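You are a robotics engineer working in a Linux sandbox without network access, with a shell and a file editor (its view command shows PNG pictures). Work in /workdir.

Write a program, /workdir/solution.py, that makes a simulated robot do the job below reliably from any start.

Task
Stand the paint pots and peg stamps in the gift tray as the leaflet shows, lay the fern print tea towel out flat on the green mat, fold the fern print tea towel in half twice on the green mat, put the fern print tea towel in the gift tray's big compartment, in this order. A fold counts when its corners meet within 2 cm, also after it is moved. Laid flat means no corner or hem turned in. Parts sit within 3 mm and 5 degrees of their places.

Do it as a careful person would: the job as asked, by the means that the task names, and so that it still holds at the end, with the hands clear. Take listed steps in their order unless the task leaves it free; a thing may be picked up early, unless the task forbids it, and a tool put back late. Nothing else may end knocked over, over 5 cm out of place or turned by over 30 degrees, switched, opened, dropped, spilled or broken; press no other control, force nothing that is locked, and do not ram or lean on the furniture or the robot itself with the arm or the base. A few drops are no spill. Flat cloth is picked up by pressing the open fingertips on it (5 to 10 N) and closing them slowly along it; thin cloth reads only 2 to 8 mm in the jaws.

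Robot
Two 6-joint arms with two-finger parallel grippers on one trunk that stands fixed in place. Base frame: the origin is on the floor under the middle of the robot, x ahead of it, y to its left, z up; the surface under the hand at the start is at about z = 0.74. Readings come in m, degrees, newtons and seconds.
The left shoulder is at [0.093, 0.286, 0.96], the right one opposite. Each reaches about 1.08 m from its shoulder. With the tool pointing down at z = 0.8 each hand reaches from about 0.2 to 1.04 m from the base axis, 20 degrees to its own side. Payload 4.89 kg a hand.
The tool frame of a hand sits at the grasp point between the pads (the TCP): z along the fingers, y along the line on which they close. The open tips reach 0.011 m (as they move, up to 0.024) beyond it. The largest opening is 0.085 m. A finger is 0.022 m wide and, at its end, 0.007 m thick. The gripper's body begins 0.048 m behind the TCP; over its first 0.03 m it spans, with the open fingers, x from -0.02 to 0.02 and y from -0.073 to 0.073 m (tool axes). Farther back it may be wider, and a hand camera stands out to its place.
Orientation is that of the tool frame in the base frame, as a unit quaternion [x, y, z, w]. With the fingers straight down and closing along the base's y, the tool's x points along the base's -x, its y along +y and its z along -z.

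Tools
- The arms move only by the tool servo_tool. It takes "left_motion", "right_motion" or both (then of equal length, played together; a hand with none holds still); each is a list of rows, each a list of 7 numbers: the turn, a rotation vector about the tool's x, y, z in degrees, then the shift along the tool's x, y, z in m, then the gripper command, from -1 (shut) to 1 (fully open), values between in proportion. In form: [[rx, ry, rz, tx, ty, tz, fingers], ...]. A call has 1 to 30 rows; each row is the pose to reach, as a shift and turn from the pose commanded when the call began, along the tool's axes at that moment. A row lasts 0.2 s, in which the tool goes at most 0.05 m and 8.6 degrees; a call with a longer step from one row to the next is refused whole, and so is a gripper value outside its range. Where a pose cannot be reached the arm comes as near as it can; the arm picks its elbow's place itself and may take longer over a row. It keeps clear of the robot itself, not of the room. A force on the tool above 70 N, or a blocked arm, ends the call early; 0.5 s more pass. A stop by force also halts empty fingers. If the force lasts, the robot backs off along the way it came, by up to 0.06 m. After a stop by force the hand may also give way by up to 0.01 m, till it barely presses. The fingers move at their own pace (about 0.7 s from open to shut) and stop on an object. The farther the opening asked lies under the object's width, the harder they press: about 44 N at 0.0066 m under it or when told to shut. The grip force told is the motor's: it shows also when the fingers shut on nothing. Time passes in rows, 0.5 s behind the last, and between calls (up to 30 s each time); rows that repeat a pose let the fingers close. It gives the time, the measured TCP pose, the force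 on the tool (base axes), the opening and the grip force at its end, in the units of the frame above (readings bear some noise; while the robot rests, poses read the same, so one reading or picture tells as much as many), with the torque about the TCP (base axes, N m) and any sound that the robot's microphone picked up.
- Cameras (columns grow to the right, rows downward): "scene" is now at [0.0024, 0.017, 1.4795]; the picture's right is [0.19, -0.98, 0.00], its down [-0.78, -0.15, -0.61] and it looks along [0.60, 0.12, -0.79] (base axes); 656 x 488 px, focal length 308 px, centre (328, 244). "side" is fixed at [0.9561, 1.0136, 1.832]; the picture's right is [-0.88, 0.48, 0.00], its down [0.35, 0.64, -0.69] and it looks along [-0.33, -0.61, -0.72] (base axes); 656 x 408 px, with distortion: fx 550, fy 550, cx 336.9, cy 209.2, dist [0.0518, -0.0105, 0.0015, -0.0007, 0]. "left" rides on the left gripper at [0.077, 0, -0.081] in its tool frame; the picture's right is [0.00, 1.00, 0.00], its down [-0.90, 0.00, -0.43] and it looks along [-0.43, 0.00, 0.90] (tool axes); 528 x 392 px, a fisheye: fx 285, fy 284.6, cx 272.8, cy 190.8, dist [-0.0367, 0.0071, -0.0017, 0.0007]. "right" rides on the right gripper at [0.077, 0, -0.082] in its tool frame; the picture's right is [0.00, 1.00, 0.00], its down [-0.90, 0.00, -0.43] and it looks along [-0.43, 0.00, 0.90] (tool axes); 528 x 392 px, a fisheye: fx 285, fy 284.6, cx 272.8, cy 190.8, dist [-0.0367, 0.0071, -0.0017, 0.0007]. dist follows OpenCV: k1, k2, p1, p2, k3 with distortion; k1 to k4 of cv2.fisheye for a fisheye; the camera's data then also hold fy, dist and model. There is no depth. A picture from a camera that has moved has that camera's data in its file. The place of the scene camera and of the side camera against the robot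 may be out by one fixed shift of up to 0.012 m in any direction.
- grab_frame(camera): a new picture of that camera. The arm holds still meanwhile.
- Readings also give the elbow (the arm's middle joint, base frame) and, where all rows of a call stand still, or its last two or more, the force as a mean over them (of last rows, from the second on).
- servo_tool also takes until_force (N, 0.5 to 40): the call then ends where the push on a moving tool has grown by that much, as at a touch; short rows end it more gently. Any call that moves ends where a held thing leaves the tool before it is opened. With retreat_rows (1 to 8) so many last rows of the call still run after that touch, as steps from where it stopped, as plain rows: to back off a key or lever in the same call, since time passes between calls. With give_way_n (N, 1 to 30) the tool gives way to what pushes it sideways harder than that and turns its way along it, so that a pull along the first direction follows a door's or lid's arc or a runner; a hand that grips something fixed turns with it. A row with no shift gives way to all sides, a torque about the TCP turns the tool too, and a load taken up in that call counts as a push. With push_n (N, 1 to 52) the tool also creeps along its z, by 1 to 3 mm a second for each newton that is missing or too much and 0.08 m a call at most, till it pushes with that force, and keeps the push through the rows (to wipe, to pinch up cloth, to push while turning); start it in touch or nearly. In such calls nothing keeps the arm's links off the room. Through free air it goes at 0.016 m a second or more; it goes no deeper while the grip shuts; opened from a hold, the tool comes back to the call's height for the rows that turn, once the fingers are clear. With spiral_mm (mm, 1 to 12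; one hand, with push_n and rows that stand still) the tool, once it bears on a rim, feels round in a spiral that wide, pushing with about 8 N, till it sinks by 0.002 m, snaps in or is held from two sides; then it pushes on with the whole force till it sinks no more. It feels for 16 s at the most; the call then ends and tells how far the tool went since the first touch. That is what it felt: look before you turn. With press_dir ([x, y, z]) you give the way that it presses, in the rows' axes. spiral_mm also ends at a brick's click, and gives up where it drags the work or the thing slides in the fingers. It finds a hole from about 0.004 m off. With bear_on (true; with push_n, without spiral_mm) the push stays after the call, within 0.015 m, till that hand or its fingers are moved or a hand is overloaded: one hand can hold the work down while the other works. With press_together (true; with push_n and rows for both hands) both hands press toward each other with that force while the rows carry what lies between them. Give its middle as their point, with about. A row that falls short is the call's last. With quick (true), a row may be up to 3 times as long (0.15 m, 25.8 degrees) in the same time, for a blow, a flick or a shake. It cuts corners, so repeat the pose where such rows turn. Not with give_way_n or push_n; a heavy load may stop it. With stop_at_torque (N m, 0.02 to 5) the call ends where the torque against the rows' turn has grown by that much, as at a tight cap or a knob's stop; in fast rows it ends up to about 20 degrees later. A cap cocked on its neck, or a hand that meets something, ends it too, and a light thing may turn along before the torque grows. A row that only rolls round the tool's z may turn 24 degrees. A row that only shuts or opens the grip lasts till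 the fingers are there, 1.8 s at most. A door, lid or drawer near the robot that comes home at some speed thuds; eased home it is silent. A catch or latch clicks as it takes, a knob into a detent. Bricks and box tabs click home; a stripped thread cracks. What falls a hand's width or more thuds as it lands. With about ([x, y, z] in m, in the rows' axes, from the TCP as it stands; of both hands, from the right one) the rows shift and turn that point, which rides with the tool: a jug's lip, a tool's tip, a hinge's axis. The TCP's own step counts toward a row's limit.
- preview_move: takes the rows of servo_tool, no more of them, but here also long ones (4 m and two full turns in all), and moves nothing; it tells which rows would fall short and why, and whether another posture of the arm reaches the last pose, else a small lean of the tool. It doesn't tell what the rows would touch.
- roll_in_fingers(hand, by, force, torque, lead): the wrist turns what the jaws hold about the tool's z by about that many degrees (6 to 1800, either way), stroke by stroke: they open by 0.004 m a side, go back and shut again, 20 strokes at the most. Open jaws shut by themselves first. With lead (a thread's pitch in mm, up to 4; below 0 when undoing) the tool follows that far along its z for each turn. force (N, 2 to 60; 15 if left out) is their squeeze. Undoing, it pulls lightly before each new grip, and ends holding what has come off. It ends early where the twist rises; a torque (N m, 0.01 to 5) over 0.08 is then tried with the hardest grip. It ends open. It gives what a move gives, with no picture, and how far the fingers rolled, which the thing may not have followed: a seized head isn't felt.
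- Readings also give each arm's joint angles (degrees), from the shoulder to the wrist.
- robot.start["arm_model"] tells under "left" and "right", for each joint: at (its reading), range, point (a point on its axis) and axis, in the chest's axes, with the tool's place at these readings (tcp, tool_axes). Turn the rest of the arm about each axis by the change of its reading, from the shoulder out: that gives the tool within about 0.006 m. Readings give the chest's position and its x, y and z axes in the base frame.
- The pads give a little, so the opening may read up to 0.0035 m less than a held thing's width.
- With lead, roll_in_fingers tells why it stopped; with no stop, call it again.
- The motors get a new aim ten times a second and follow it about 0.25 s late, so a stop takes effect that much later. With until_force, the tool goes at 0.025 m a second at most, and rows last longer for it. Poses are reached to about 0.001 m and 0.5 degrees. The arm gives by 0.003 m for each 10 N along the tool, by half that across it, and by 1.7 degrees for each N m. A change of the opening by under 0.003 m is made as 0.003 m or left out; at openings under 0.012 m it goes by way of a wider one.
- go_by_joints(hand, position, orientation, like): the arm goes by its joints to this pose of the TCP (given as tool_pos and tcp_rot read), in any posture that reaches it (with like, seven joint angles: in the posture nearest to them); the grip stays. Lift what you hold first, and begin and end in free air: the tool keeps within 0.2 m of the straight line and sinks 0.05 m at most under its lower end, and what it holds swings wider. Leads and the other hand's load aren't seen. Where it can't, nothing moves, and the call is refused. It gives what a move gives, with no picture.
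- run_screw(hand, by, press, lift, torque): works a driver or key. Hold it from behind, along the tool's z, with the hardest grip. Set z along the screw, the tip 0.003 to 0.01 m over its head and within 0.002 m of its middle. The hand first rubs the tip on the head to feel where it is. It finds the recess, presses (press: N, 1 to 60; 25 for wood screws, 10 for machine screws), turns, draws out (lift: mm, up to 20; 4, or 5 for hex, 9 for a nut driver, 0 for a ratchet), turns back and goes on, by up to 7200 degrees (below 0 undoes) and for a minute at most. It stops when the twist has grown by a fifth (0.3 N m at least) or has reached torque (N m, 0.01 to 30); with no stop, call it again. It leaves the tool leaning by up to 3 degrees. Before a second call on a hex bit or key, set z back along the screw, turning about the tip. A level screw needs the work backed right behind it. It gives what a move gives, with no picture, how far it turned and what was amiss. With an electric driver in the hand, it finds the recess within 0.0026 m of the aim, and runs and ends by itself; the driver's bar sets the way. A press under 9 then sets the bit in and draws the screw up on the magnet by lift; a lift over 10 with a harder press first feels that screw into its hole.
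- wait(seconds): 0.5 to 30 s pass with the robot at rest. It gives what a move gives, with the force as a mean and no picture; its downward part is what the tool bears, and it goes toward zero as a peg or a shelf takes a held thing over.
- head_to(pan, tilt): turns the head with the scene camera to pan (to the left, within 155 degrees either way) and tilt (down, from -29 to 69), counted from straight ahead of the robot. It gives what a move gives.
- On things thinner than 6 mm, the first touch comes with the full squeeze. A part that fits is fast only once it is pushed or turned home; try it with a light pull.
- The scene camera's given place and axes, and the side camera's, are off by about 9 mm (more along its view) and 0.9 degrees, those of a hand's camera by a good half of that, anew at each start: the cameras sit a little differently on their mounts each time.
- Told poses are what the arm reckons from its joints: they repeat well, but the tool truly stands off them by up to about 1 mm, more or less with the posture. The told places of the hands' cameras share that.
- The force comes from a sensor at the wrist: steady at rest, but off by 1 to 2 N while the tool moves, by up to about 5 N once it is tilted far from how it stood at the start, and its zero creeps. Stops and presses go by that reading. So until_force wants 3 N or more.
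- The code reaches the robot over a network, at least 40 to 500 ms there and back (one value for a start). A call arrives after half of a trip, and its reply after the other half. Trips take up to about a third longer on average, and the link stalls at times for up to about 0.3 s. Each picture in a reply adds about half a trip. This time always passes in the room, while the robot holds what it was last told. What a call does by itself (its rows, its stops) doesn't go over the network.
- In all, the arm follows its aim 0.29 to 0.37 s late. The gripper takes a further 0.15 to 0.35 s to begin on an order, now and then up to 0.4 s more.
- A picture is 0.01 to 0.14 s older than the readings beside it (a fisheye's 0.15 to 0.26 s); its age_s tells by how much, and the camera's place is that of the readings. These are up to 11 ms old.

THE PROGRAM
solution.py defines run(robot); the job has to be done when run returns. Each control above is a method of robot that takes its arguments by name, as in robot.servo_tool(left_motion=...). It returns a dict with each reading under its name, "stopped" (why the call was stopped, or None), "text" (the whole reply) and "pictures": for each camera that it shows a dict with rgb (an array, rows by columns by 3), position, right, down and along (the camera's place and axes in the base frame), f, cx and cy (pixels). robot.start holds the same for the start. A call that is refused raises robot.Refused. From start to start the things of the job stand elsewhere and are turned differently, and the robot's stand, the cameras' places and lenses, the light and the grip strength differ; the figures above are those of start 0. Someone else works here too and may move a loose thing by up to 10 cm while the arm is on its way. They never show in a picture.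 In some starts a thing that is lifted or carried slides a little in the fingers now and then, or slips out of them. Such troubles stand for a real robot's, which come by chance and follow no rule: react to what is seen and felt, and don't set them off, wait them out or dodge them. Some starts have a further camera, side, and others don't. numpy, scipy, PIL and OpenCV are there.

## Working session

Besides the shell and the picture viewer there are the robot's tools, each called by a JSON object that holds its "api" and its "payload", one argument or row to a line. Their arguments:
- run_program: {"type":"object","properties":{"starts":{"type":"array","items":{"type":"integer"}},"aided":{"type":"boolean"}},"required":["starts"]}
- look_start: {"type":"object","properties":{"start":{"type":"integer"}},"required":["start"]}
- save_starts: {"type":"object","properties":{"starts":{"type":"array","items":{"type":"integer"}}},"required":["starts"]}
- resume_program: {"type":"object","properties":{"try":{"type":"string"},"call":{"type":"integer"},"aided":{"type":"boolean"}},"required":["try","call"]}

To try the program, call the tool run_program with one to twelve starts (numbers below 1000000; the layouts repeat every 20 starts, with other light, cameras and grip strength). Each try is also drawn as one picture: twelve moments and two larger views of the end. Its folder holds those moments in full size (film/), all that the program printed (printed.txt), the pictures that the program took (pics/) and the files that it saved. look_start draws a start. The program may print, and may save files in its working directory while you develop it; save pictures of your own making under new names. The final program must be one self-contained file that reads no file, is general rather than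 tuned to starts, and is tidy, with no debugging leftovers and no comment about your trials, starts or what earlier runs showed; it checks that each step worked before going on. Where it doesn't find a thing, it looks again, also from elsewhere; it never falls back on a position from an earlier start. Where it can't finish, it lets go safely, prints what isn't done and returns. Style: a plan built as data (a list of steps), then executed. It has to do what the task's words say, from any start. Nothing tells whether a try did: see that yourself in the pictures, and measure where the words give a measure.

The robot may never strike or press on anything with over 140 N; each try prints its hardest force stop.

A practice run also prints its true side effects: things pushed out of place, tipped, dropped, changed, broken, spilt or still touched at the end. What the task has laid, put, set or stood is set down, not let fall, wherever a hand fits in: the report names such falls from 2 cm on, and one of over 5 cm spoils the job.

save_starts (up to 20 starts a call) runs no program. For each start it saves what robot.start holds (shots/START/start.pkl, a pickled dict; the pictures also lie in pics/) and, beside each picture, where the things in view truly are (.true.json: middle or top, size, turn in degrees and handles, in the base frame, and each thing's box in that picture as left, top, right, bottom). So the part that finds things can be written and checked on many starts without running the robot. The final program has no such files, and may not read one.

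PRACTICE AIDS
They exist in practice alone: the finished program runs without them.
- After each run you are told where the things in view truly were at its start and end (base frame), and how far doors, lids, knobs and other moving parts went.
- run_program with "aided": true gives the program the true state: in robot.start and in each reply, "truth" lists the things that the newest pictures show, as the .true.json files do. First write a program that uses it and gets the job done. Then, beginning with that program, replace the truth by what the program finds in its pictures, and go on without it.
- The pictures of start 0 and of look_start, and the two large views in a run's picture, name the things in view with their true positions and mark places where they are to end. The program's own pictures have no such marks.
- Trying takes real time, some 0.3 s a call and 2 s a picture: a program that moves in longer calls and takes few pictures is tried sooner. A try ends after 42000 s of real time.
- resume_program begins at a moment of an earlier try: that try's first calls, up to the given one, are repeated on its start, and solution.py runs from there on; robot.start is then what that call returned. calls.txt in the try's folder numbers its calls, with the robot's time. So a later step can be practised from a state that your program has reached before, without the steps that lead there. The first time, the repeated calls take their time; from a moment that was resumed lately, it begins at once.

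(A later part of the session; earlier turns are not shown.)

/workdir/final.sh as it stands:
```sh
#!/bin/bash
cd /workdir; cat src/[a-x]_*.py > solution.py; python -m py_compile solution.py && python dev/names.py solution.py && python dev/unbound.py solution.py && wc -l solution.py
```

{"api": "run_program", "payload": {
  "starts": [124,141,143,146,148,154,163,161,140,157,155,152],
  "aided": true
}}

```text
start 124: the program ran to its end; ended at 459 s after 249 calls; force stops 0; side effects: none; picture: runs/087_start124/film.png
truly, at the start (base frame, m): gift tray middle [0.587, 0.496, 0.754], turned -75.0 degrees; teal fabric paint pot middle [0.572, -0.236, 0.771], turned -7.0 degrees; yellow fabric paint pot middle [0.462, -0.217, 0.771], turned -4.0 degrees; pink fabric paint pot middle [0.615, -0.414, 0.758], turned -3.0 degrees; blue fabric paint pot middle [0.68, -0.33, 0.771], turned -90.0 degrees; green peg stamp middle [0.564, -0.349, 0.771], turned -86.0 degrees; red peg stamp middle [0.68, -0.25, 0.771], turned 130.0 degrees; black peg stamp middle [0.611, -0.308, 0.771], turned -166.0 degrees; fern print tea towel middle [0.616, 0.024, 0.76], its own corners [[0.723, 0.07, 0.748], [0.658, -0.019, 0.741], [0.546, -0.062, 0.741], [0.553, 0.159, 0.741]], 24% lying open; green mat top [0.575, 0.07, 0.74], turned -90.0 degrees; gift tray's big compartment top [0.529, 0.48, 0.745], turned -75.0 degrees; small parts board middle [0.585, -0.29, 0.744], turned -90.0 degrees; gift set leaflet middle [0.93, 0.107, 0.873], turned -89.0 degrees
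truly, at the end (base frame, m): gift tray middle [0.588, 0.496, 0.754], turned -75.0 degrees; teal fabric paint pot middle [0.684, 0.616, 0.767], turned -7.0 degrees; yellow fabric paint pot middle [0.7, 0.557, 0.767], turned -34.0 degrees; pink fabric paint pot middle [0.716, 0.5, 0.767], turned 107.0 degrees; blue fabric paint pot middle [0.731, 0.442, 0.767], turned -113.0 degrees; green peg stamp middle [0.633, 0.57, 0.767], turned -86.0 degrees; red peg stamp middle [0.65, 0.512, 0.767], turned 86.0 degrees; black peg stamp middle [0.666, 0.455, 0.767], turned 146.0 degrees; fern print tea towel middle [0.616, 0.024, 0.76], its own corners [[0.723, 0.07, 0.748], [0.658, -0.019, 0.741], [0.546, -0.062, 0.741], [0.553, 0.159, 0.741]], 24% lying open; green mat top [0.575, 0.07, 0.74], turned -90.0 degrees; gift tray's big compartment top [0.53, 0.48, 0.745], turned -75.0 degrees; small parts board middle [0.585, -0.29, 0.744], turned -90.0 degrees; gift set leaflet middle [0.931, 0.107, 0.873], turned -90.0 degrees
teal pot 78.0
yellow pot 133.8
pink pot 212.5
blue pot 286.8
green stamp 348.2
red stamp 400.7
the black stamp didn't get there; looking again
black stamp 458.3
t 458.3 real 506

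start 141: the program ran to its end; ended at 738 s after 413 calls; force stops 0; side effects: none; picture: runs/087_start141/film.png
truly, at the start (base frame, m): gift tray middle [0.741, 0.354, 0.754], turned -82.0 degrees; teal fabric paint pot middle [0.872, -0.479, 0.771], turned -79.0 degrees; yellow fabric paint pot middle [0.606, -0.507, 0.758], turned 84.0 degrees; pink fabric paint pot middle [0.614, -0.401, 0.758], turned -90.0 degrees; blue fabric paint pot middle [0.802, -0.499, 0.771], turned 179.0 degrees; green peg stamp middle [0.753, -0.48, 0.771], turned 90.0 degrees; red peg stamp middle [0.877, -0.412, 0.771], turned -120.0 degrees; black peg stamp middle [0.776, -0.392, 0.771], turned -137.0 degrees; fern print tea towel middle [0.816, -0.126, 0.76], its own corners [[0.923, -0.08, 0.748], [0.858, -0.169, 0.741], [0.746, -0.212, 0.741], [0.753, 0.009, 0.741]], 24% lying open; green mat top [0.775, -0.08, 0.74], turned -90.0 degrees; gift tray's big compartment top [0.682, 0.346, 0.745], turned -82.0 degrees; small parts board middle [0.785, -0.44, 0.744], turned -90.0 degrees
truly, at the end (base frame, m): gift tray middle [0.741, 0.354, 0.754], turned -82.0 degrees; teal fabric paint pot middle [0.872, -0.479, 0.771], turned -79.0 degrees; yellow fabric paint pot middle [0.606, -0.507, 0.758], turned 84.0 degrees; pink fabric paint pot middle [0.614, -0.401, 0.758], turned -90.0 degrees; blue fabric paint pot middle [0.802, -0.499, 0.771], turned 179.0 degrees; green peg stamp middle [0.753, -0.48, 0.771], turned 90.0 degrees; red peg stamp middle [0.877, -0.412, 0.771], turned -120.0 degrees; black peg stamp middle [0.776, -0.392, 0.771], turned -137.0 degrees; fern print tea towel middle [0.687, 0.351, 0.75], its own corners [[0.605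, 0.449, 0.75], [0.622, 0.454, 0.749], [0.604, 0.438, 0.748], [0.608, 0.451, 0.746]], 26% lying open; green mat top [0.775, -0.08, 0.74], turned -90.0 degrees; gift tray's big compartment top [0.682, 0.346, 0.745], turned -82.0 degrees; small parts board middle [0.785, -0.44, 0.744], turned -90.0 degrees
flat 518.8 3
the corners of the fold don't meet
first ab 432 cd 436 bc 20 da 13 ac 429 bd 439
second ab 20 cd 17 bc 24 da 9 ac 9 bd 15
turn_round ab 21 cd 21 bc 25 da 16 ac 9 bd 18
stow ab 18 cd 14 bc 24 da 5 ac 11 bd 15
t 737.9 real 3132

start 143: the program ran to its end; ended at 491 s after 241 calls; force stops 0; side effects: gift towel is still touched; picture: runs/087_start143/film.png
truly, at the start (base frame, m): gift tray middle [0.825, 0.397, 0.754], turned 77.0 degrees; teal fabric paint pot middle [0.816, -0.381, 0.771], turned 148.0 degrees; yellow fabric paint pot middle [0.669, -0.448, 0.771], turned -160.0 degrees; pink fabric paint pot middle [0.606, -0.352, 0.758], turned -85.0 degrees; blue fabric paint pot middle [0.883, -0.424, 0.771], turned -89.0 degrees; green peg stamp middle [0.818, -0.463, 0.771], turned -152.0 degrees; red peg stamp middle [0.882, -0.344, 0.771], turned 131.0 degrees; black peg stamp middle [0.748, -0.386, 0.771], turned -92.0 degrees; fern print tea towel middle [0.816, -0.076, 0.76], its own corners [[0.923, -0.03, 0.748], [0.858, -0.119, 0.741], [0.746, -0.162, 0.741], [0.753, 0.059, 0.741]], 24% lying open; green mat top [0.775, -0.03, 0.74], turned -90.0 degrees; gift tray's big compartment top [0.884, 0.383, 0.745], turned 77.0 degrees
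truly, at the end (base frame, m): gift tray middle [0.825, 0.397, 0.754], turned 77.0 degrees; teal fabric paint pot middle [0.816, -0.381, 0.771], turned 148.0 degrees; yellow fabric paint pot middle [0.669, -0.448, 0.771], turned -160.0 degrees; pink fabric paint pot middle [0.606, -0.352, 0.758], turned -85.0 degrees; blue fabric paint pot middle [0.883, -0.424, 0.771], turned -89.0 degrees; green peg stamp middle [0.818, -0.463, 0.771], turned -152.0 degrees; red peg stamp middle [0.882, -0.344, 0.771], turned 131.0 degrees; black peg stamp middle [0.748, -0.386, 0.771], turned -92.0 degrees; fern print tea towel middle [0.764, 0.219, 0.847], its own corners [[0.988, 0.22, 0.782], [0.561, 0.208, 0.779], [0.54, 0.211, 0.792], [0.974, 0.235, 0.78]], 8% lying open; green mat top [0.775, -0.03, 0.74], turned -90.0 degrees; gift tray's big compartment top [0.884, 0.383, 0.745], turned 77.0 degrees; gift set leaflet middle [1.131, -0.001, 0.873], turned -92.0 degrees
the towel isn't in the fingers; looking again
a hand didn't get there with the towel; looking again
flat 430.4 1
a hand didn't get there with the towel
t 491.3 real 2191

start 146: the program ran to its end; ended at 422 s after 248 calls; force stops 0; side effects: gift towel is still touched; picture: runs/087_start146/film.png
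truly, at the start (base frame, m): gift tray middle [0.829, 0.452, 0.754], turned -99.0 degrees; teal fabric paint pot middle [0.787, -0.298, 0.771], turned -89.0 degrees; yellow fabric paint pot middle [0.723, -0.286, 0.771], turned -81.0 degrees; pink fabric paint pot middle [0.607, -0.313, 0.758], turned 93.0 degrees; blue fabric paint pot middle [0.88, -0.38, 0.771], turned -90.0 degrees; green peg stamp middle [0.817, -0.364, 0.771], turned 75.0 degrees; red peg stamp middle [0.88, -0.3, 0.771], turned 130.0 degrees; black peg stamp middle [0.765, -0.36, 0.771], turned -113.0 degrees; fern print tea towel middle [0.816, -0.026, 0.76], its own corners [[0.923, 0.02, 0.748], [0.858, -0.069, 0.741], [0.746, -0.112, 0.741], [0.753, 0.109, 0.741]], 24% lying open; green mat top [0.775, 0.02, 0.74], turned -90.0 degrees; gift tray's big compartment top [0.77, 0.462, 0.745], turned -99.0 degrees; small parts board middle [0.785, -0.34, 0.744], turned -90.0 degrees
truly, at the end (base frame, m): gift tray middle [0.829, 0.452, 0.754], turned -99.0 degrees; teal fabric paint pot middle [0.787, -0.298, 0.771], turned -89.0 degrees; yellow fabric paint pot middle [0.723, -0.286, 0.771], turned -81.0 degrees; pink fabric paint pot middle [0.607, -0.313, 0.758], turned 93.0 degrees; blue fabric paint pot middle [0.88, -0.38, 0.771], turned -90.0 degrees; green peg stamp middle [0.817, -0.364, 0.771], turned 75.0 degrees; red peg stamp middle [0.88, -0.3, 0.771], turned 130.0 degrees; black peg stamp middle [0.765, -0.36, 0.771], turned -113.0 degrees; fern print tea towel middle [0.763, 0.223, 0.844], its own corners [[0.983, 0.221, 0.782], [0.547, 0.226, 0.779], [0.545, 0.222, 0.778], [0.979, 0.221, 0.78]], 10% lying open; green mat top [0.775, 0.02, 0.74], turned -90.0 degrees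; gift tray's big compartment top [0.77, 0.462, 0.745], turned -99.0 degrees; gift set leaflet middle [1.111, -0.015, 0.873], turned -88.0 degrees
flat 377.8 1
a hand didn't get there with the towel
t 422.2 real 1930

start 148: the program ran to its end; ended at 647 s after 374 calls; force stops 0; side effects: gift towel is still touched; picture: runs/087_start148/film.png
truly, at the start (base frame, m): gift tray middle [0.841, 0.408, 0.754], turned 87.0 degrees; teal fabric paint pot middle [0.815, -0.35, 0.771], turned -90.0 degrees; yellow fabric paint pot middle [0.676, -0.521, 0.758], turned 177.0 degrees; pink fabric paint pot middle [0.611, -0.338, 0.758], turned -92.0 degrees; blue fabric paint pot middle [0.848, -0.469, 0.771], turned 28.0 degrees; green peg stamp middle [0.789, -0.444, 0.771], turned 111.0 degrees; red peg stamp middle [0.88, -0.35, 0.771], turned 130.0 degrees; black peg stamp middle [0.748, -0.339, 0.771], turned 160.0 degrees; fern print tea towel middle [0.756, -0.104, 0.759], its own corners [[0.861, -0.022, 0.758], [0.814, -0.134, 0.741], [0.706, -0.188, 0.741], [0.668, 0.026, 0.741]], 31% lying open; green mat top [0.775, -0.03, 0.74], turned -90.0 degrees; gift tray's big compartment top [0.901, 0.405, 0.745], turned 87.0 degrees; small parts board middle [0.785, -0.39, 0.744], turned -90.0 degrees
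truly, at the end (base frame, m): gift tray middle [0.841, 0.408, 0.754], turned 87.0 degrees; teal fabric paint pot middle [0.815, -0.35, 0.771], turned -90.0 degrees; yellow fabric paint pot middle [0.676, -0.521, 0.758], turned 177.0 degrees; pink fabric paint pot middle [0.611, -0.338, 0.758], turned -92.0 degrees; blue fabric paint pot middle [0.848, -0.469, 0.771], turned 28.0 degrees; green peg stamp middle [0.789, -0.444, 0.771], turned 111.0 degrees; red peg stamp middle [0.88, -0.35, 0.771], turned 130.0 degrees; black peg stamp middle [0.748, -0.339, 0.771], turned 160.0 degrees; fern print tea towel middle [0.761, 0.219, 0.844], its own corners [[0.543, 0.205, 0.779], [0.97, 0.199, 0.795], [0.974, 0.208, 0.785], [0.547, 0.211, 0.778]], 10% lying open; green mat top [0.775, -0.03, 0.74], turned -90.0 degrees; gift tray's big compartment top [0.901, 0.405, 0.745], turned 87.0 degrees; gift set leaflet middle [1.13, -0.016, 0.873], turned -91.0 degrees
the towel isn't in the fingers; looking again
flat 600.3 3
a hand didn't get there with the towel
t 647.3 real 2725

start 154: the program ran to its end; ended at 514 s after 297 calls; force stops 0; side effects: gift towel is still touched; picture: runs/087_start154/film.png
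truly, at the start (base frame, m): gift tray middle [0.797, 0.433, 0.754], turned 81.0 degrees; teal fabric paint pot middle [0.809, -0.293, 0.771], turned -89.0 degrees; yellow fabric paint pot middle [0.654, -0.375, 0.771], turned -168.0 degrees; pink fabric paint pot middle [0.705, -0.311, 0.771], turned -12.0 degrees; blue fabric paint pot middle [0.876, -0.371, 0.771], turned -89.0 degrees; green peg stamp middle [0.749, -0.374, 0.771], turned 91.0 degrees; red peg stamp middle [0.874, -0.291, 0.771], turned 131.0 degrees; black peg stamp middle [0.825, -0.359, 0.771], turned 72.0 degrees; fern print tea towel middle [0.816, -0.026, 0.76], its own corners [[0.923, 0.02, 0.748], [0.858, -0.069, 0.741], [0.746, -0.112, 0.741], [0.753, 0.109, 0.741]], 24% lying open; green mat top [0.775, 0.02, 0.74], turned -90.0 degrees; gift tray's big compartment top [0.857, 0.423, 0.745], turned 81.0 degrees; small parts board middle [0.78, -0.333, 0.744], turned -89.0 degrees
truly, at the end (base frame, m): gift tray middle [0.797, 0.433, 0.754], turned 81.0 degrees; teal fabric paint pot middle [0.809, -0.293, 0.771], turned -89.0 degrees; yellow fabric paint pot middle [0.654, -0.375, 0.771], turned -168.0 degrees; pink fabric paint pot middle [0.705, -0.311, 0.771], turned -12.0 degrees; blue fabric paint pot middle [0.876, -0.371, 0.771], turned -89.0 degrees; green peg stamp middle [0.749, -0.374, 0.771], turned 91.0 degrees; red peg stamp middle [0.874, -0.291, 0.771], turned 131.0 degrees; black peg stamp middle [0.825, -0.359, 0.771], turned 72.0 degrees; fern print tea towel middle [0.761, 0.218, 0.845], its own corners [[0.98, 0.219, 0.781], [0.549, 0.202, 0.783], [0.546, 0.202, 0.777], [0.981, 0.228, 0.778]], 9% lying open; green mat top [0.775, 0.02, 0.74], turned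 -90.0 degrees; gift tray's big compartment top [0.857, 0.423, 0.745], turned 81.0 degrees; gift set leaflet middle [1.12, 0.005, 0.873], turned -85.0 degrees
the towel isn't in the fingers; looking again
flat 466.0 1
a hand didn't get there with the towel
t 513.7 real 2686

start 163: the program ran to its end; ended at 620 s after 288 calls; force stops 0; side effects: gift towel is still touched; picture: runs/087_start163/film.png
truly, at the start (base frame, m): gift tray middle [0.825, 0.397, 0.754], turned 77.0 degrees; teal fabric paint pot middle [0.816, -0.381, 0.771], turned 148.0 degrees; yellow fabric paint pot middle [0.669, -0.448, 0.771], turned -160.0 degrees; pink fabric paint pot middle [0.606, -0.352, 0.758], turned -85.0 degrees; blue fabric paint pot middle [0.883, -0.424, 0.771], turned -89.0 degrees; green peg stamp middle [0.818, -0.463, 0.771], turned -152.0 degrees; red peg stamp middle [0.882, -0.344, 0.771], turned 131.0 degrees; black peg stamp middle [0.748, -0.386, 0.771], turned -92.0 degrees; fern print tea towel middle [0.816, -0.076, 0.76], its own corners [[0.923, -0.03, 0.748], [0.858, -0.119, 0.741], [0.746, -0.162, 0.741], [0.753, 0.059, 0.741]], 24% lying open; green mat top [0.775, -0.03, 0.74], turned -90.0 degrees; gift tray's big compartment top [0.884, 0.383, 0.745], turned 77.0 degrees
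truly, at the end (base frame, m): gift tray middle [0.825, 0.397, 0.754], turned 77.0 degrees; teal fabric paint pot middle [0.816, -0.381, 0.771], turned 148.0 degrees; yellow fabric paint pot middle [0.669, -0.448, 0.771], turned -160.0 degrees; pink fabric paint pot middle [0.606, -0.352, 0.758], turned -85.0 degrees; blue fabric paint pot middle [0.883, -0.424, 0.771], turned -89.0 degrees; green peg stamp middle [0.818, -0.463, 0.771], turned -152.0 degrees; red peg stamp middle [0.882, -0.344, 0.771], turned 131.0 degrees; black peg stamp middle [0.748, -0.386, 0.771], turned -92.0 degrees; fern print tea towel middle [0.832, -0.042, 0.745], its own corners [[0.907, 0.214, 0.754], [0.701, -0.126, 0.757], [0.883, -0.306, 0.762], [0.736, 0.038, 0.741]], 55% lying open; green mat top [0.775, -0.03, 0.74], turned -90.0 degrees; gift tray's big compartment top [0.884, 0.383, 0.745], turned 77.0 degrees; small parts board middle [0.787, -0.385, 0.744], turned -89.0 degrees; gift set leaflet middle [1.131, -0.001, 0.873], turned -92.0 degrees
the towel isn't in the fingers; looking again
the fingers didn't get hold of the towel; looking again
CRASH RuntimeError: CAPPED
t 620.3 real 3428

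start 161: the program ran to its end; ended at 548 s after 309 calls; force stops 0; side effects: none; picture: runs/087_start161/film.png
truly, at the start (base frame, m): gift tray middle [0.741, 0.354, 0.754], turned -82.0 degrees; teal fabric paint pot middle [0.872, -0.479, 0.771], turned -79.0 degrees; yellow fabric paint pot middle [0.606, -0.507, 0.758], turned 84.0 degrees; pink fabric paint pot middle [0.614, -0.401, 0.758], turned -90.0 degrees; blue fabric paint pot middle [0.802, -0.499, 0.771], turned 179.0 degrees; green peg stamp middle [0.753, -0.48, 0.771], turned 90.0 degrees; red peg stamp middle [0.877, -0.412, 0.771], turned -120.0 degrees; black peg stamp middle [0.776, -0.392, 0.771], turned -137.0 degrees; fern print tea towel middle [0.816, -0.126, 0.76], its own corners [[0.923, -0.08, 0.748], [0.858, -0.169, 0.741], [0.746, -0.212, 0.741], [0.753, 0.009, 0.741]], 24% lying open; green mat top [0.775, -0.08, 0.74], turned -90.0 degrees; gift tray's big compartment top [0.682, 0.346, 0.745], turned -82.0 degrees; small parts board middle [0.785, -0.44, 0.744], turned -90.0 degrees
truly, at the end (base frame, m): gift tray middle [0.741, 0.354, 0.754], turned -82.0 degrees; teal fabric paint pot middle [0.872, -0.479, 0.771], turned -79.0 degrees; yellow fabric paint pot middle [0.606, -0.507, 0.758], turned 84.0 degrees; pink fabric paint pot middle [0.614, -0.401, 0.758], turned -90.0 degrees; blue fabric paint pot middle [0.802, -0.499, 0.771], turned 179.0 degrees; green peg stamp middle [0.753, -0.48, 0.771], turned 90.0 degrees; red peg stamp middle [0.877, -0.412, 0.771], turned -120.0 degrees; black peg stamp middle [0.776, -0.392, 0.771], turned -137.0 degrees; fern print tea towel middle [0.687, 0.347, 0.75], its own corners [[0.608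, 0.442, 0.746], [0.606, 0.45, 0.747], [0.613, 0.443, 0.757], [0.614, 0.442, 0.746]], 26% lying open; green mat top [0.775, -0.08, 0.74], turned -90.0 degrees; gift tray's big compartment top [0.682, 0.346, 0.745], turned -82.0 degrees; small parts board middle [0.785, -0.44, 0.744], turned -90.0 degrees
flat 332.3 1
the corners of the fold don't meet
first ab 432 cd 430 bc 19 da 5 ac 435 bd 427
second ab 9 cd 14 bc 19 da 6 ac 17 bd 9
turn_round ab 10 cd 16 bc 17 da 5 ac 16 bd 11
stow ab 8 cd 11 bc 14 da 6 ac 12 bd 11
t 547.5 real 2658

start 140: the program ran to its end; ended at 425 s after 217 calls; force stops 0; side effects: none; picture: runs/087_start140/film.png
truly, at the start (base frame, m): gift tray middle [0.612, 0.49, 0.754], turned -98.0 degrees; teal fabric paint pot middle [0.612, -0.24, 0.771], turned -87.0 degrees; yellow fabric paint pot middle [0.47, -0.307, 0.771], turned 51.0 degrees; pink fabric paint pot middle [0.711, -0.329, 0.771], turned -5.0 degrees; blue fabric paint pot middle [0.679, -0.273, 0.771], turned -115.0 degrees; green peg stamp middle [0.555, -0.323, 0.771], turned 93.0 degrees; red peg stamp middle [0.611, -0.309, 0.771], turned 152.0 degrees; black peg stamp middle [0.55, -0.244, 0.771], turned 173.0 degrees; fern print tea towel middle [0.574, -0.001, 0.761], its own corners [[0.685, 0.059, 0.75], [0.612, -0.033, 0.741], [0.479, -0.048, 0.741], [0.48, 0.116, 0.744]], 24% lying open; green mat top [0.575, 0.07, 0.74], turned -90.0 degrees; gift tray's big compartment top [0.552, 0.498, 0.745], turned -98.0 degrees; small parts board middle [0.584, -0.282, 0.744], turned -87.0 degrees
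truly, at the end (base frame, m): gift tray middle [0.612, 0.49, 0.754], turned -98.0 degrees; teal fabric paint pot middle [0.747, 0.562, 0.767], turned -86.0 degrees; yellow fabric paint pot middle [0.738, 0.501, 0.767], turned 93.0 degrees; pink fabric paint pot middle [0.73, 0.443, 0.767], turned 43.0 degrees; blue fabric paint pot middle [0.721, 0.384, 0.767], turned -72.0 degrees; green peg stamp middle [0.684, 0.54, 0.767], turned 94.0 degrees; red peg stamp middle [0.675, 0.481, 0.767], turned 132.0 degrees; black peg stamp middle [0.666, 0.422, 0.767], turned -157.0 degrees; fern print tea towel middle [0.574, -0.001, 0.761], its own corners [[0.685, 0.059, 0.75], [0.612, -0.033, 0.741], [0.479, -0.048, 0.741], [0.48, 0.116, 0.744]], 24% lying open; green mat top [0.575, 0.07, 0.74], turned -90.0 degrees; gift tray's big compartment top [0.552, 0.498, 0.745], turned -98.0 degrees; small parts board middle [0.584, -0.282, 0.744], turned -87.0 degrees; gift set leaflet middle [0.902, 0.068, 0.873], turned -89.0 degrees
teal pot 85.5
yellow pot 145.6
pink pot 201.9
blue pot 252.6
green stamp 306.6
the red stamp didn't get there; looking again
red stamp 374.2
black stamp 424.2
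t 424.2 real 458

start 157: the program ran to its end; ended at 624 s after 269 calls; force stops 0; side effects: gift towel is still touched; picture: runs/087_start157/film.png
truly, at the start (base frame, m): gift tray middle [0.775, 0.519, 0.754], turned 101.0 degrees; teal fabric paint pot middle [0.765, -0.25, 0.771], turned -90.0 degrees; yellow fabric paint pot middle [0.563, -0.394, 0.758], turned -59.0 degrees; pink fabric paint pot middle [0.617, -0.161, 0.758], turned -4.0 degrees; blue fabric paint pot middle [0.799, -0.335, 0.771], turned -15.0 degrees; green peg stamp middle [0.736, -0.312, 0.771], turned -105.0 degrees; red peg stamp middle [0.7, -0.365, 0.771], turned 138.0 degrees; black peg stamp middle [0.703, -0.25, 0.771], turned 170.0 degrees; fern print tea towel middle [0.703, 0.005, 0.756], its own corners [[0.804, 0.092, 0.741], [0.76, -0.022, 0.741], [0.616, -0.08, 0.741], [0.645, 0.094, 0.753]], 31% lying open; green mat top [0.725, 0.07, 0.74], turned -90.0 degrees; gift tray's big compartment top [0.834, 0.531, 0.745], turned 101.0 degrees; small parts board middle [0.735, -0.29, 0.744], turned -90.0 degrees
truly, at the end (base frame, m): gift tray middle [0.775, 0.519, 0.754], turned 101.0 degrees; teal fabric paint pot middle [0.765, -0.25, 0.771], turned -90.0 degrees; yellow fabric paint pot middle [0.563, -0.394, 0.758], turned -59.0 degrees; pink fabric paint pot middle [0.649, -0.176, 0.758], turned 139.0 degrees; blue fabric paint pot middle [0.799, -0.335, 0.771], turned -15.0 degrees; green peg stamp middle [0.736, -0.312, 0.771], turned -105.0 degrees; red peg stamp middle [0.7, -0.365, 0.771], turned 138.0 degrees; black peg stamp middle [0.703, -0.25, 0.771], turned 170.0 degrees; fern print tea towel middle [0.444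, 0.07, 0.981], its own corners [[0.432, 0.151, 0.826], [0.442, -0.205, 1.045], [0.457, -0.018, 0.831], [0.441, 0.341, 1.041]], 18% lying open; green mat top [0.725, 0.07, 0.74], turned -90.0 degrees; gift tray's big compartment top [0.834, 0.531, 0.745], turned 101.0 degrees; small parts board middle [0.735, -0.29, 0.744], turned -90.0 degrees
the towel isn't in the fingers; looking again
a hand didn't get there with the towel; looking again
the towel isn't in the fingers; looking again
a hand didn't get there with the towel; looking again
CRASH RuntimeError: CAPPED
t 624.1 real 3002

start 155: the program ran to its end; ended at 463 s after 224 calls; force stops 0; side effects: none; picture: runs/087_start155/film.png
truly, at the start (base frame, m): gift tray middle [0.541, 0.496, 0.754], turned -178.0 degrees; teal fabric paint pot middle [0.617, -0.233, 0.771], turned -92.0 degrees; yellow fabric paint pot middle [0.475, -0.291, 0.771], turned 63.0 degrees; pink fabric paint pot middle [0.475, -0.391, 0.758], turned -179.0 degrees; blue fabric paint pot middle [0.651, -0.35, 0.771], turned 94.0 degrees; green peg stamp middle [0.555, -0.329, 0.771], turned 77.0 degrees; red peg stamp middle [0.682, -0.234, 0.771], turned 128.0 degrees; black peg stamp middle [0.558, -0.245, 0.771], turned 150.0 degrees; fern print tea towel middle [0.616, 0.024, 0.76], its own corners [[0.723, 0.07, 0.748], [0.658, -0.019, 0.741], [0.546, -0.062, 0.741], [0.553, 0.159, 0.741]], 24% lying open; green mat top [0.575, 0.07, 0.74], turned -90.0 degrees; gift tray's big compartment top [0.539, 0.556, 0.745], turned -178.0 degrees; small parts board middle [0.586, -0.272, 0.744], turned -92.0 degrees; gift set leaflet middle [0.938, 0.167, 0.873], turned -77.0 degrees
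truly, at the end (base frame, m): gift tray middle [0.541, 0.496, 0.754], turned -178.0 degrees; teal fabric paint pot middle [0.637, 0.375, 0.767], turned -90.0 degrees; yellow fabric paint pot middle [0.576, 0.373, 0.767], turned 63.0 degrees; pink fabric paint pot middle [0.516, 0.371, 0.767], turned 6.0 degrees; blue fabric paint pot middle [0.457, 0.368, 0.767], turned 94.0 degrees; green peg stamp middle [0.604, 0.434, 0.767], turned 77.0 degrees; red peg stamp middle [0.544, 0.431, 0.767], turned 129.0 degrees; black peg stamp middle [0.484, 0.43, 0.767], turned 151.0 degrees; fern print tea towel middle [0.616, 0.024, 0.76], its own corners [[0.723, 0.07, 0.748], [0.658, -0.019, 0.741], [0.546, -0.062, 0.741], [0.553, 0.159, 0.741]], 24% lying open; green mat top [0.575, 0.07, 0.74], turned -90.0 degrees; gift tray's big compartment top [0.539, 0.556, 0.745], turned -178.0 degrees; small parts board middle [0.586, -0.272, 0.744], turned -92.0 degrees
the teal pot didn't get there; looking again
teal pot 118.8
yellow pot 174.1
pink pot 249.3
blue pot 305.8
green stamp 360.1
red stamp 412.0
black stamp 463.1
t 463.1 real 501

start 152: the program ran to its end; ended at 458 s after 289 calls; force stops 0; side effects: none; picture: runs/087_start152/film.png
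truly, at the start (base frame, m): gift tray middle [0.718, 0.428, 0.754], turned -72.0 degrees; teal fabric paint pot middle [0.705, -0.341, 0.771], turned -172.0 degrees; yellow fabric paint pot middle [0.58, -0.443, 0.771], turned 87.0 degrees; pink fabric paint pot middle [0.573, -0.315, 0.771], turned 14.0 degrees; blue fabric paint pot middle [0.774, -0.351, 0.771], turned -33.0 degrees; green peg stamp middle [0.65, -0.383, 0.771], turned 15.0 degrees; red peg stamp middle [0.653, -0.459, 0.771], turned -174.0 degrees; black peg stamp middle [0.717, -0.433, 0.771], turned 82.0 degrees; fern print tea towel middle [0.716, -0.076, 0.76], its own corners [[0.823, -0.03, 0.748], [0.758, -0.119, 0.741], [0.646, -0.162, 0.741], [0.653, 0.059, 0.741]], 24% lying open; green mat top [0.675, -0.03, 0.74], turned -90.0 degrees; gift tray's big compartment top [0.661, 0.409, 0.745], turned -72.0 degrees; small parts board middle [0.685, -0.39, 0.744], turned -90.0 degrees
truly, at the end (base frame, m): gift tray middle [0.718, 0.428, 0.754], turned -72.0 degrees; teal fabric paint pot middle [0.705, -0.341, 0.771], turned -172.0 degrees; yellow fabric paint pot middle [0.58, -0.443, 0.771], turned 87.0 degrees; pink fabric paint pot middle [0.573, -0.315, 0.771], turned 14.0 degrees; blue fabric paint pot middle [0.774, -0.351, 0.771], turned -33.0 degrees; green peg stamp middle [0.65, -0.383, 0.771], turned 15.0 degrees; red peg stamp middle [0.653, -0.459, 0.771], turned -174.0 degrees; black peg stamp middle [0.717, -0.433, 0.771], turned 82.0 degrees; fern print tea towel middle [0.667, 0.413, 0.749], its own corners [[0.571, 0.495, 0.746], [0.573, 0.486, 0.756], [0.571, 0.49, 0.752], [0.567, 0.493, 0.749]], 26% lying open; green mat top [0.675, -0.03, 0.74], turned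 -90.0 degrees; gift tray's big compartment top [0.661, 0.409, 0.745], turned -72.0 degrees; small parts board middle [0.685, -0.39, 0.744], turned -90.0 degrees
flat 263.6 1
first ab 432 cd 437 bc 12 da 4 ac 434 bd 435
second ab 14 cd 7 bc 7 da 4 ac 8 bd 13
turn_round ab 18 cd 10 bc 7 da 5 ac 12 bd 16
stow ab 14 cd 6 bc 6 da 5 ac 8 bd 12
t 458.2 real 2144
```

```bash
cd /workdir; ./final.sh; for s in 143 146 148 154; do echo == $s; tail -7 runs/087_start$s/log.txt | cut -c1-420; done; echo; grep -h "stop:" runs/087_start1{43,57,63,48,41}/log.txt | grep -v touch | cut -c1-330
```

```text
ATTR? outline min 567
2277 solution.py
== 143
[ 475.6 c234] s09 swing tip [505.7 178.6 152.5] [2.9, 2.9] a(499,194,34) b(511,-230,37) c(500,-254,48) d(485,180,36)
[ 478.6 c236] s10 swing tip [505.5 178.6  25.1] [2.9, 2.9] a(512,194,-93) b(518,-230,-90) c(505,-254,-80) d(497,180,-93)
[ 482.8 c238] s11 swing tip [713.  178.1  18. ] [2.9, 2.9] a(607,196,1) b(608,-231,10) c(613,-254,6) d(600,181,7)
[ 486.2 c240] s12 swing tip [738.1 178.  157.5] [2.9, 2.9] a(752,193,40) b(735,-230,41) c(734,-254,52) d(731,180,39)
[ 491.3 c241]    CHECK a hand didn't get there with the towel {'left': (0.0029, [965.0, 227.0, 920.0]), 'right': (0.0029, [556.0, 212.0, 921.0])} fell short
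[ 491.3 c241] TROUBLE a hand didn't get there with the towel
[ 491.3 c241] END mid [-189.1   78.9] z [39, 34, 47, 34] top 0.925 ab 427 cd 435 bc 25 da 21 ac 448 bd 414
== 146
[ 409.4 c241] s11 swing tip [506.1 224.3 152.4] [3.5, 3.1] a(505,236,32) b(508,-200,34) c(511,-197,33) d(507,234,33)
[ 411.6 c243] s12 swing tip [506.2 224.4  24.9] [3.5, 3.1] a(499,237,-96) b(502,-199,-94) c(505,-197,-95) d(503,235,-94)
[ 415.3 c245] s13 swing tip [713.7 224.3  18. ] [3.5, 3.1] a(599,236,2) b(599,-200,6) c(603,-200,1) d(602,236,1)
[ 418.2 c247] s14 swing tip [738.7 224.3 157.5] [3.5, 3.1] a(747,237,37) b(744,-199,39) c(748,-197,38) d(748,234,38)
[ 422.2 c248]    CHECK a hand didn't get there with the towel {'left': (0.0035, [963.0, 228.0, 921.0]), 'right': (0.0031, [560.0, 215.0, 921.0])} fell short
[ 422.2 c248] TROUBLE a hand didn't get there with the towel
[ 422.2 c248] END mid [236.5  30.6] z [37, 34, 33, 36] top 0.913 ab 436 cd 434 bc 4 da 4 ac 438 bd 432
== 148
[ 635.0 c367] s13 swing tip [505.8 175.8 152.4] [2.7, 3.6] a(509,-249,33) b(526,179,48) c(512,181,37) d(499,-246,32)
[ 637.2 c369] s14 swing tip [505.8 175.8  25.1] [2.7, 3.6] a(508,-249,-94) b(521,179,-81) c(509,181,-90) d(498,-247,-95)
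[ 640.8 c371] s15 swing tip [713.2 175.8  18. ] [2.7, 3.6] a(603,-250,4) b(601,188,1) c(602,184,3) d(599,-246,4)
[ 643.5 c373] s16 swing tip [738.2 175.8 157.3] [2.7, 3.6] a(747,-249,38) b(763,179,53) c(753,181,43) d(740,-246,37)
[ 647.3 c374]    CHECK a hand didn't get there with the towel {'left': (0.0027, [964.0, 227.0, 920.0]), 'right': (0.0036, [556.0, 212.0, 921.0])} fell short
[ 647.3 c374] TROUBLE a hand didn't get there with the towel
[ 647.3 c374] END mid [-192.9  130. ] z [34, 50, 39, 33] top 0.92 ab 428 cd 428 bc 15 da 8 ac 432 bd 424
== 154
[ 501.5 c290] s12 swing tip [505.2 224.2 152.4] [2.9, 2.6] a(511,237,33) b(500,-193,38) c(499,-199,32) d(503,237,32)
[ 503.7 c292] s13 swing tip [505.2 224.3  25. ] [2.9, 2.6] a(512,238,-95) b(501,-193,-89) c(500,-198,-95) d(504,237,-96)
[ 507.3 c294] s14 swing tip [712.7 224.6  17.9] [2.9, 2.6] a(605,239,1) b(609,-193,11) c(602,-198,14) d(598,236,7)
[ 510.1 c296] s15 swing tip [737.6 224.7 157.4] [2.9, 2.6] a(755,237,39) b(741,-192,43) c(740,-199,37) d(748,237,37)
[ 513.7 c297]    CHECK a hand didn't get there with the towel {'left': (0.0029, [962.0, 228.0, 920.0]), 'right': (0.0026, [558.0, 214.0, 920.0])} fell short
[ 513.7 c297] TROUBLE a hand didn't get there with the towel
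[ 513.7 c297] END mid [-218.    61.9] z [37, 37, 32, 34] top 0.926 ab 431 cd 436 bc 6 da 10 ac 434 bd 433

[  80.1 c43]    stop: stopped in row 4 (right hand): the held thing left the tool  ([0.712, 0.2327, 0.894], [0.2, 0.0, -0.7], 0.0035) ([0.7822, -0.0788, 0.8467], [0.5, 0.4, -0.7], 0.0003)
[ 125.5 c62]    stop: stopped in row 6 (right hand): the held thing left the tool  ([0.7051, 0.195, 0.9332], [0.0, -0.1, -0.7], 0.0035) ([0.7706, -0.1143, 0.9287], [0.2, 0.0, -0.5], 0.0009)
[ 282.9 c121]    stop: stopped in row 4 (left hand): the held thing left the tool  ([0.8103, 0.2478, 0.8444], [-0.5, 1.1, -0.5], 0.0008) ([0.7471, -0.1404, 0.8454], [0.0, -0.9, -0.4], 0.0028)
[ 329.2 c142]    stop: stopped in row 3 (right hand): the held thing left the tool  ([0.6534, -0.1157, 0.863], [-0.3, -0.7, -0.3], 0.0)
[ 526.8 c229]    stop: stopped in row 3 (right hand): the held thing left the tool  ([0.6251, 0.2389, 0.839], [-0.3, 1.0, -0.5], 0.0028) ([0.7156, -0.1233, 0.8386], [-0.1, -1.7, -0.8], 0.0008)
[  44.1 c31]    stop: stopped in row 15 (left hand): the held thing left the tool  ([0.6971, -0.1485, 1.2175], [0.5, 1.2, -0.5], 0.0)
```

```bash
cd /workdir; for s in 141 161 152; do echo == $s; sed -n '/START/,$p' runs/087_start$s/log.txt | grep -v "pic p\|stop: touch\|shift" | cut -c1-230 | head -32 | grep -v "^$" | sed -n '1,2p;10,21p'; done
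```

```text
== 141
[ 526.5 c287] START ab 432 cd 430 bc 292 da 294 ac 522 bd 521 a(636,149,8) b(618,-283,12) c(910,-295,1) d(930,134,9)
[ 547.3 c296] pinch left [778.5 127.9] yaw 86 tilt 0 w 0.0036 took 21 a [-10, 117, -6]
[ 563.7 c309] s13 swing tip [712.9 124.6  17.9] [3.6, 3.2] a(599,131,13) b(618,-300,14) c(597,-295,5) d(602,140,1)
[ 566.9 c311] s14 swing tip [737.8 124.5 157.7] [3.6, 3.2] a(726,131,40) b(712,-300,60) c(724,-296,37) d(755,137,42)
[ 571.2 c313] s15 swing tip [967.  181.6 157.4] [3.6, 3.2] a(976,209,46) b(544,205,59) c(545,191,37) d(981,175,42)
[ 572.8 c315] s16 swing tip [966.8 179.6 132.5] [3.6, 3.2] a(976,203,20) b(544,206,35) c(545,195,13) d(980,170,19)
[ 575.6 c317] s17 swing tip [966.7  84.7  98.4] [3.6, 3.2] a(977,138,7) b(546,136,14) c(548,145,5) d(983,130,1)
[ 578.0 c319] s18 swing tip [966.5  26.8  36. ] [3.6, 3.2] a(978,121,13) b(548,115,14) c(550,134,5) d(984,119,1)
[ 579.6 c321] s19 swing tip [966.2   8.9  18.1] [3.6, 3.2] a(977,120,12) b(545,104,14) c(546,123,5) d(983,118,1)
[ 581.9 c323] s20 swing tip [942.2   3.   15.9] [3.6, 3.2] a(952,113,12) b(519,97,4) c(523,116,-3) d(959,110,1)
[ 584.1 c325] s21 swing tip [942.2 -25.2  14. ] [3.6, 3.2] a(954,90,12) b(520,73,9) c(522,91,0) d(960,88,1)
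[ 587.8 c328] s22 release tip [897.5 -45.6  63.8] [25.7, 26.0] a(955,90,12) b(523,74,7) c(526,92,0) d(962,87,1)
[ 599.6 c336] o15 area 0.48 [1.0, 1.2, 3.1, 4.0] [445. 150.] T [[955, 90, 752], [523, 74, 747], [526, 92, 740], [962, 87, 741]] open 0.47 top 0.767 sides [432, 20, 436, 13]
[ 599.6 c336] TROUBLE the corners of the fold don't meet
== 161
[ 340.1 c183] START ab 434 cd 427 bc 296 da 296 ac 524 bd 522 a(620,145,1) b(611,-289,9) c(907,-293,1) d(916,134,2)
[ 361.2 c192] pinch left [761.6 125.4] yaw 88 tilt 0 w 0.0035 took 21 a [-16, 115, 0]
[ 378.3 c205] s12 swing tip [712.7 124.7  18. ] [3.5, 2.7] a(599,139,1) b(600,-296,10) c(601,-298,1) d(602,139,1)
[ 381.5 c207] s13 swing tip [737.5 124.5 157.5] [3.5, 2.7] a(744,139,40) b(730,-296,40) c(740,-296,37) d(744,138,37)
[ 386.0 c209] s14 swing tip [966.4 182.  157.8] [3.5, 2.7] a(984,188,46) b(549,185,39) c(546,175,37) d(981,190,41)
[ 387.7 c211] s15 swing tip [966.4 180.1 132.7] [3.5, 2.7] a(983,182,21) b(549,189,14) c(545,179,12) d(981,180,16)
[ 390.3 c213] s16 swing tip [966.1  85.   98.6] [3.5, 2.7] a(985,135,1) b(550,142,4) c(544,131,1) d(980,131,1)
[ 392.8 c215] s17 swing tip [965.9  26.9  36.1] [3.5, 2.7] a(986,118,1) b(554,135,11) c(547,126,1) d(983,114,1)
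[ 394.4 c217] s18 swing tip [965.8   9.1  18.2] [3.5, 2.7] a(988,105,1) b(553,125,11) c(547,117,1) d(984,104,1)
[ 396.6 c219] s19 swing tip [941.9   3.1  16. ] [3.5, 2.7] a(965,97,1) b(531,118,10) c(526,110,-6) d(960,97,1)
[ 399.1 c221] s20 swing tip [941.6 -25.   16.6] [3.5, 2.7] a(966,67,1) b(534,89,11) c(530,84,-7) d(962,67,1)
[ 403.7 c224] s21 release tip [897.4 -44.9  63.6] [25.5, 26.0] a(967,66,1) b(536,89,11) c(532,84,-7) d(962,66,1)
[ 415.8 c232] o10 area 0.48 [0.2, 1.1, 2.3, 3.0] [149. 446.] T [[967, 66, 741], [536, 89, 751], [532, 84, 733], [962, 66, 741]] open 0.49 top 0.765 sides [432, 19, 430, 5]
[ 415.8 c232] TROUBLE the corners of the fold don't meet
== 152
[ 270.8 c162] START ab 430 cd 434 bc 296 da 296 ac 524 bd 524 a(814,185,1) b(821,-245,1) c(525,-252,6) d(518,182,1)
[ 290.8 c171] pinch left [659.5 169.9] yaw 91 tilt 0 w 0.0041 took 20 d [-15, 113, 0]
[ 305.4 c184] s11 swing tip [613.1 175.4  18.1] [3.3, 3.0] a(502,189,1) b(502,-246,1) c(500,-248,12) d(500,187,3)
[ 308.3 c186] s12 swing tip [637.9 175.3 157.4] [3.3, 3.0] a(652,187,37) b(645,-245,39) c(636,-249,38) d(647,187,40)
[ 312.4 c188] s13 swing tip [867.9 152.1 157.5] [3.0, 3.0] a(879,155,36) b(447,161,38) c(445,169,39) d(881,159,41)
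[ 313.7 c190] s14 swing tip [867.9 150.  132.6] [3.0, 3.0] a(879,152,11) b(447,153,13) c(445,161,14) d(882,157,16)
[ 316.0 c192] s15 swing tip [867.8  54.9  98.7] [3.0, 3.0] a(879,108,1) b(445,104,3) c(447,119,5) d(881,113,1)
[ 318.1 c194] s16 swing tip [867.8  -3.3  35.8] [3.0, 3.0] a(878,102,1) b(445,99,2) c(447,108,10) d(881,106,3)
[ 319.4 c196] s17 swing tip [867.7 -21.   18. ] [3.0, 3.0] a(879,93,1) b(444,90,2) c(446,96,10) d(882,94,3)
[ 321.1 c198] s18 swing tip [843.8 -27.1  16. ] [3.0, 3.0] a(855,85,1) b(422,83,-5) c(422,89,5) d(859,87,3)
[ 322.9 c200] s19 swing tip [843.8 -55.1  14. ] [3.0, 3.0] a(856,60,1) b(422,58,-5) c(421,62,5) d(859,61,3)
[ 326.1 c203] s20 release tip [817.9 -84.2  72.2] [25.9, 25.9] a(854,59,1) b(422,57,-7) c(420,61,4) d(857,60,3)
[ 337.0 c211] o09 area 0.50 [0.7, 0.8, 1.6, 1.7] [154. 440.] T [[854, 59, 741], [422, 57, 733], [420, 61, 744], [857, 60, 743]] open 0.5 top 0.751 sides [432, 12, 437, 4]
[ 337.0 c211] FOLD ab 432 cd 437 bc 12 da 4 ac 434 bd 435 [147.1 150.  429.5 435. ] [0.8 0.9 4.8 3.4] a(854,59,1) b(422,57,-7) c(420,61,4) d(857,60,3)
```

```bash
cd /workdir; grep -h FOLD runs/087_start1{41,61}/log.txt | cut -c1-200; python - <<'E'
from PIL import Image
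import glob
ims = [Image.open(f) for f in ('runs/087_start141/o15.png', 'runs/087_start161/o10.png', 'runs/087_start152/o09.png', 'runs/087_start141/o14.png')]
print([i.size for i in ims]); w, h = ims[0].size
W = Image.new('RGB', (w * 2, h * 2))
for k, i in enumerate(ims): W.paste(i, (w * (k % 2), h * (k // 2)))
W.thumbnail((1600, 1600)); W.save('dev/m.png')
E
```

```text
[ 599.6 c336] FOLD ab 432 cd 436 bc 20 da 13 ac 429 bd 439 [132.1 149.2 430.4 437.2] [2.3 1.9 2.9 6.1] a(955,90,12) b(523,74,7) c(526,92,0) d(962,87,1)
[ 658.0 c367] FOLD ab 20 cd 17 bc 24 da 9 ac 9 bd 15 [151.9 154.  213.6 222.3] [5.6 7.4 4.7 5.4] a(812,90,6) b(818,71,4) c(803,90,5) d(819,86,1)
[ 685.0 c379] FOLD ab 21 cd 21 bc 25 da 16 ac 9 bd 18 [151.9 154.  213.6 222.3] [5.6 7.4 4.7 5.4] a(523,-71,1) b(520,-51,-5) c(532,-71,3) d(521,-67,-14)
[ 737.9 c413] FOLD ab 18 cd 14 bc 24 da 5 ac 11 bd 15 [147.8 154.5 207.4 221.2] [5.7 6.  5.1 0.8] a(605,449,10) b(622,454,9) c(604,438,8) d(608,451,6)
[ 415.8 c232] FOLD ab 432 cd 430 bc 19 da 5 ac 435 bd 427 [135.1 148.6 433.3 440.5] [3.9 5.1 4.4 2.6] a(967,66,1) b(536,89,11) c(532,84,-7) d(962,66,1)
[ 466.7 c263] FOLD ab 9 cd 14 bc 19 da 6 ac 17 bd 9 [148.9 149.6 220.1 222.2] [3.8 2.2 4.3 4.2] a(812,80,1) b(821,79,2) c(809,69,13) d(813,74,1)
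[ 492.9 c275] FOLD ab 10 cd 16 bc 17 da 5 ac 16 bd 11 [148.9 149.6 220.1 222.2] [3.8 2.2 4.3 4.2] a(529,-73,-5) b(519,-73,-2) c(528,-63,8) d(528,-69,-7)
[ 547.5 c309] FOLD ab 8 cd 11 bc 14 da 6 ac 12 bd 11 [144.8 151.1 216.  218.8] [1.4 6.1 2.  0.2] a(608,442,6) b(606,450,7) c(613,443,17) d(614,442,6)
[(550, 421), (550, 421), (550, 421), (550, 363)]
```

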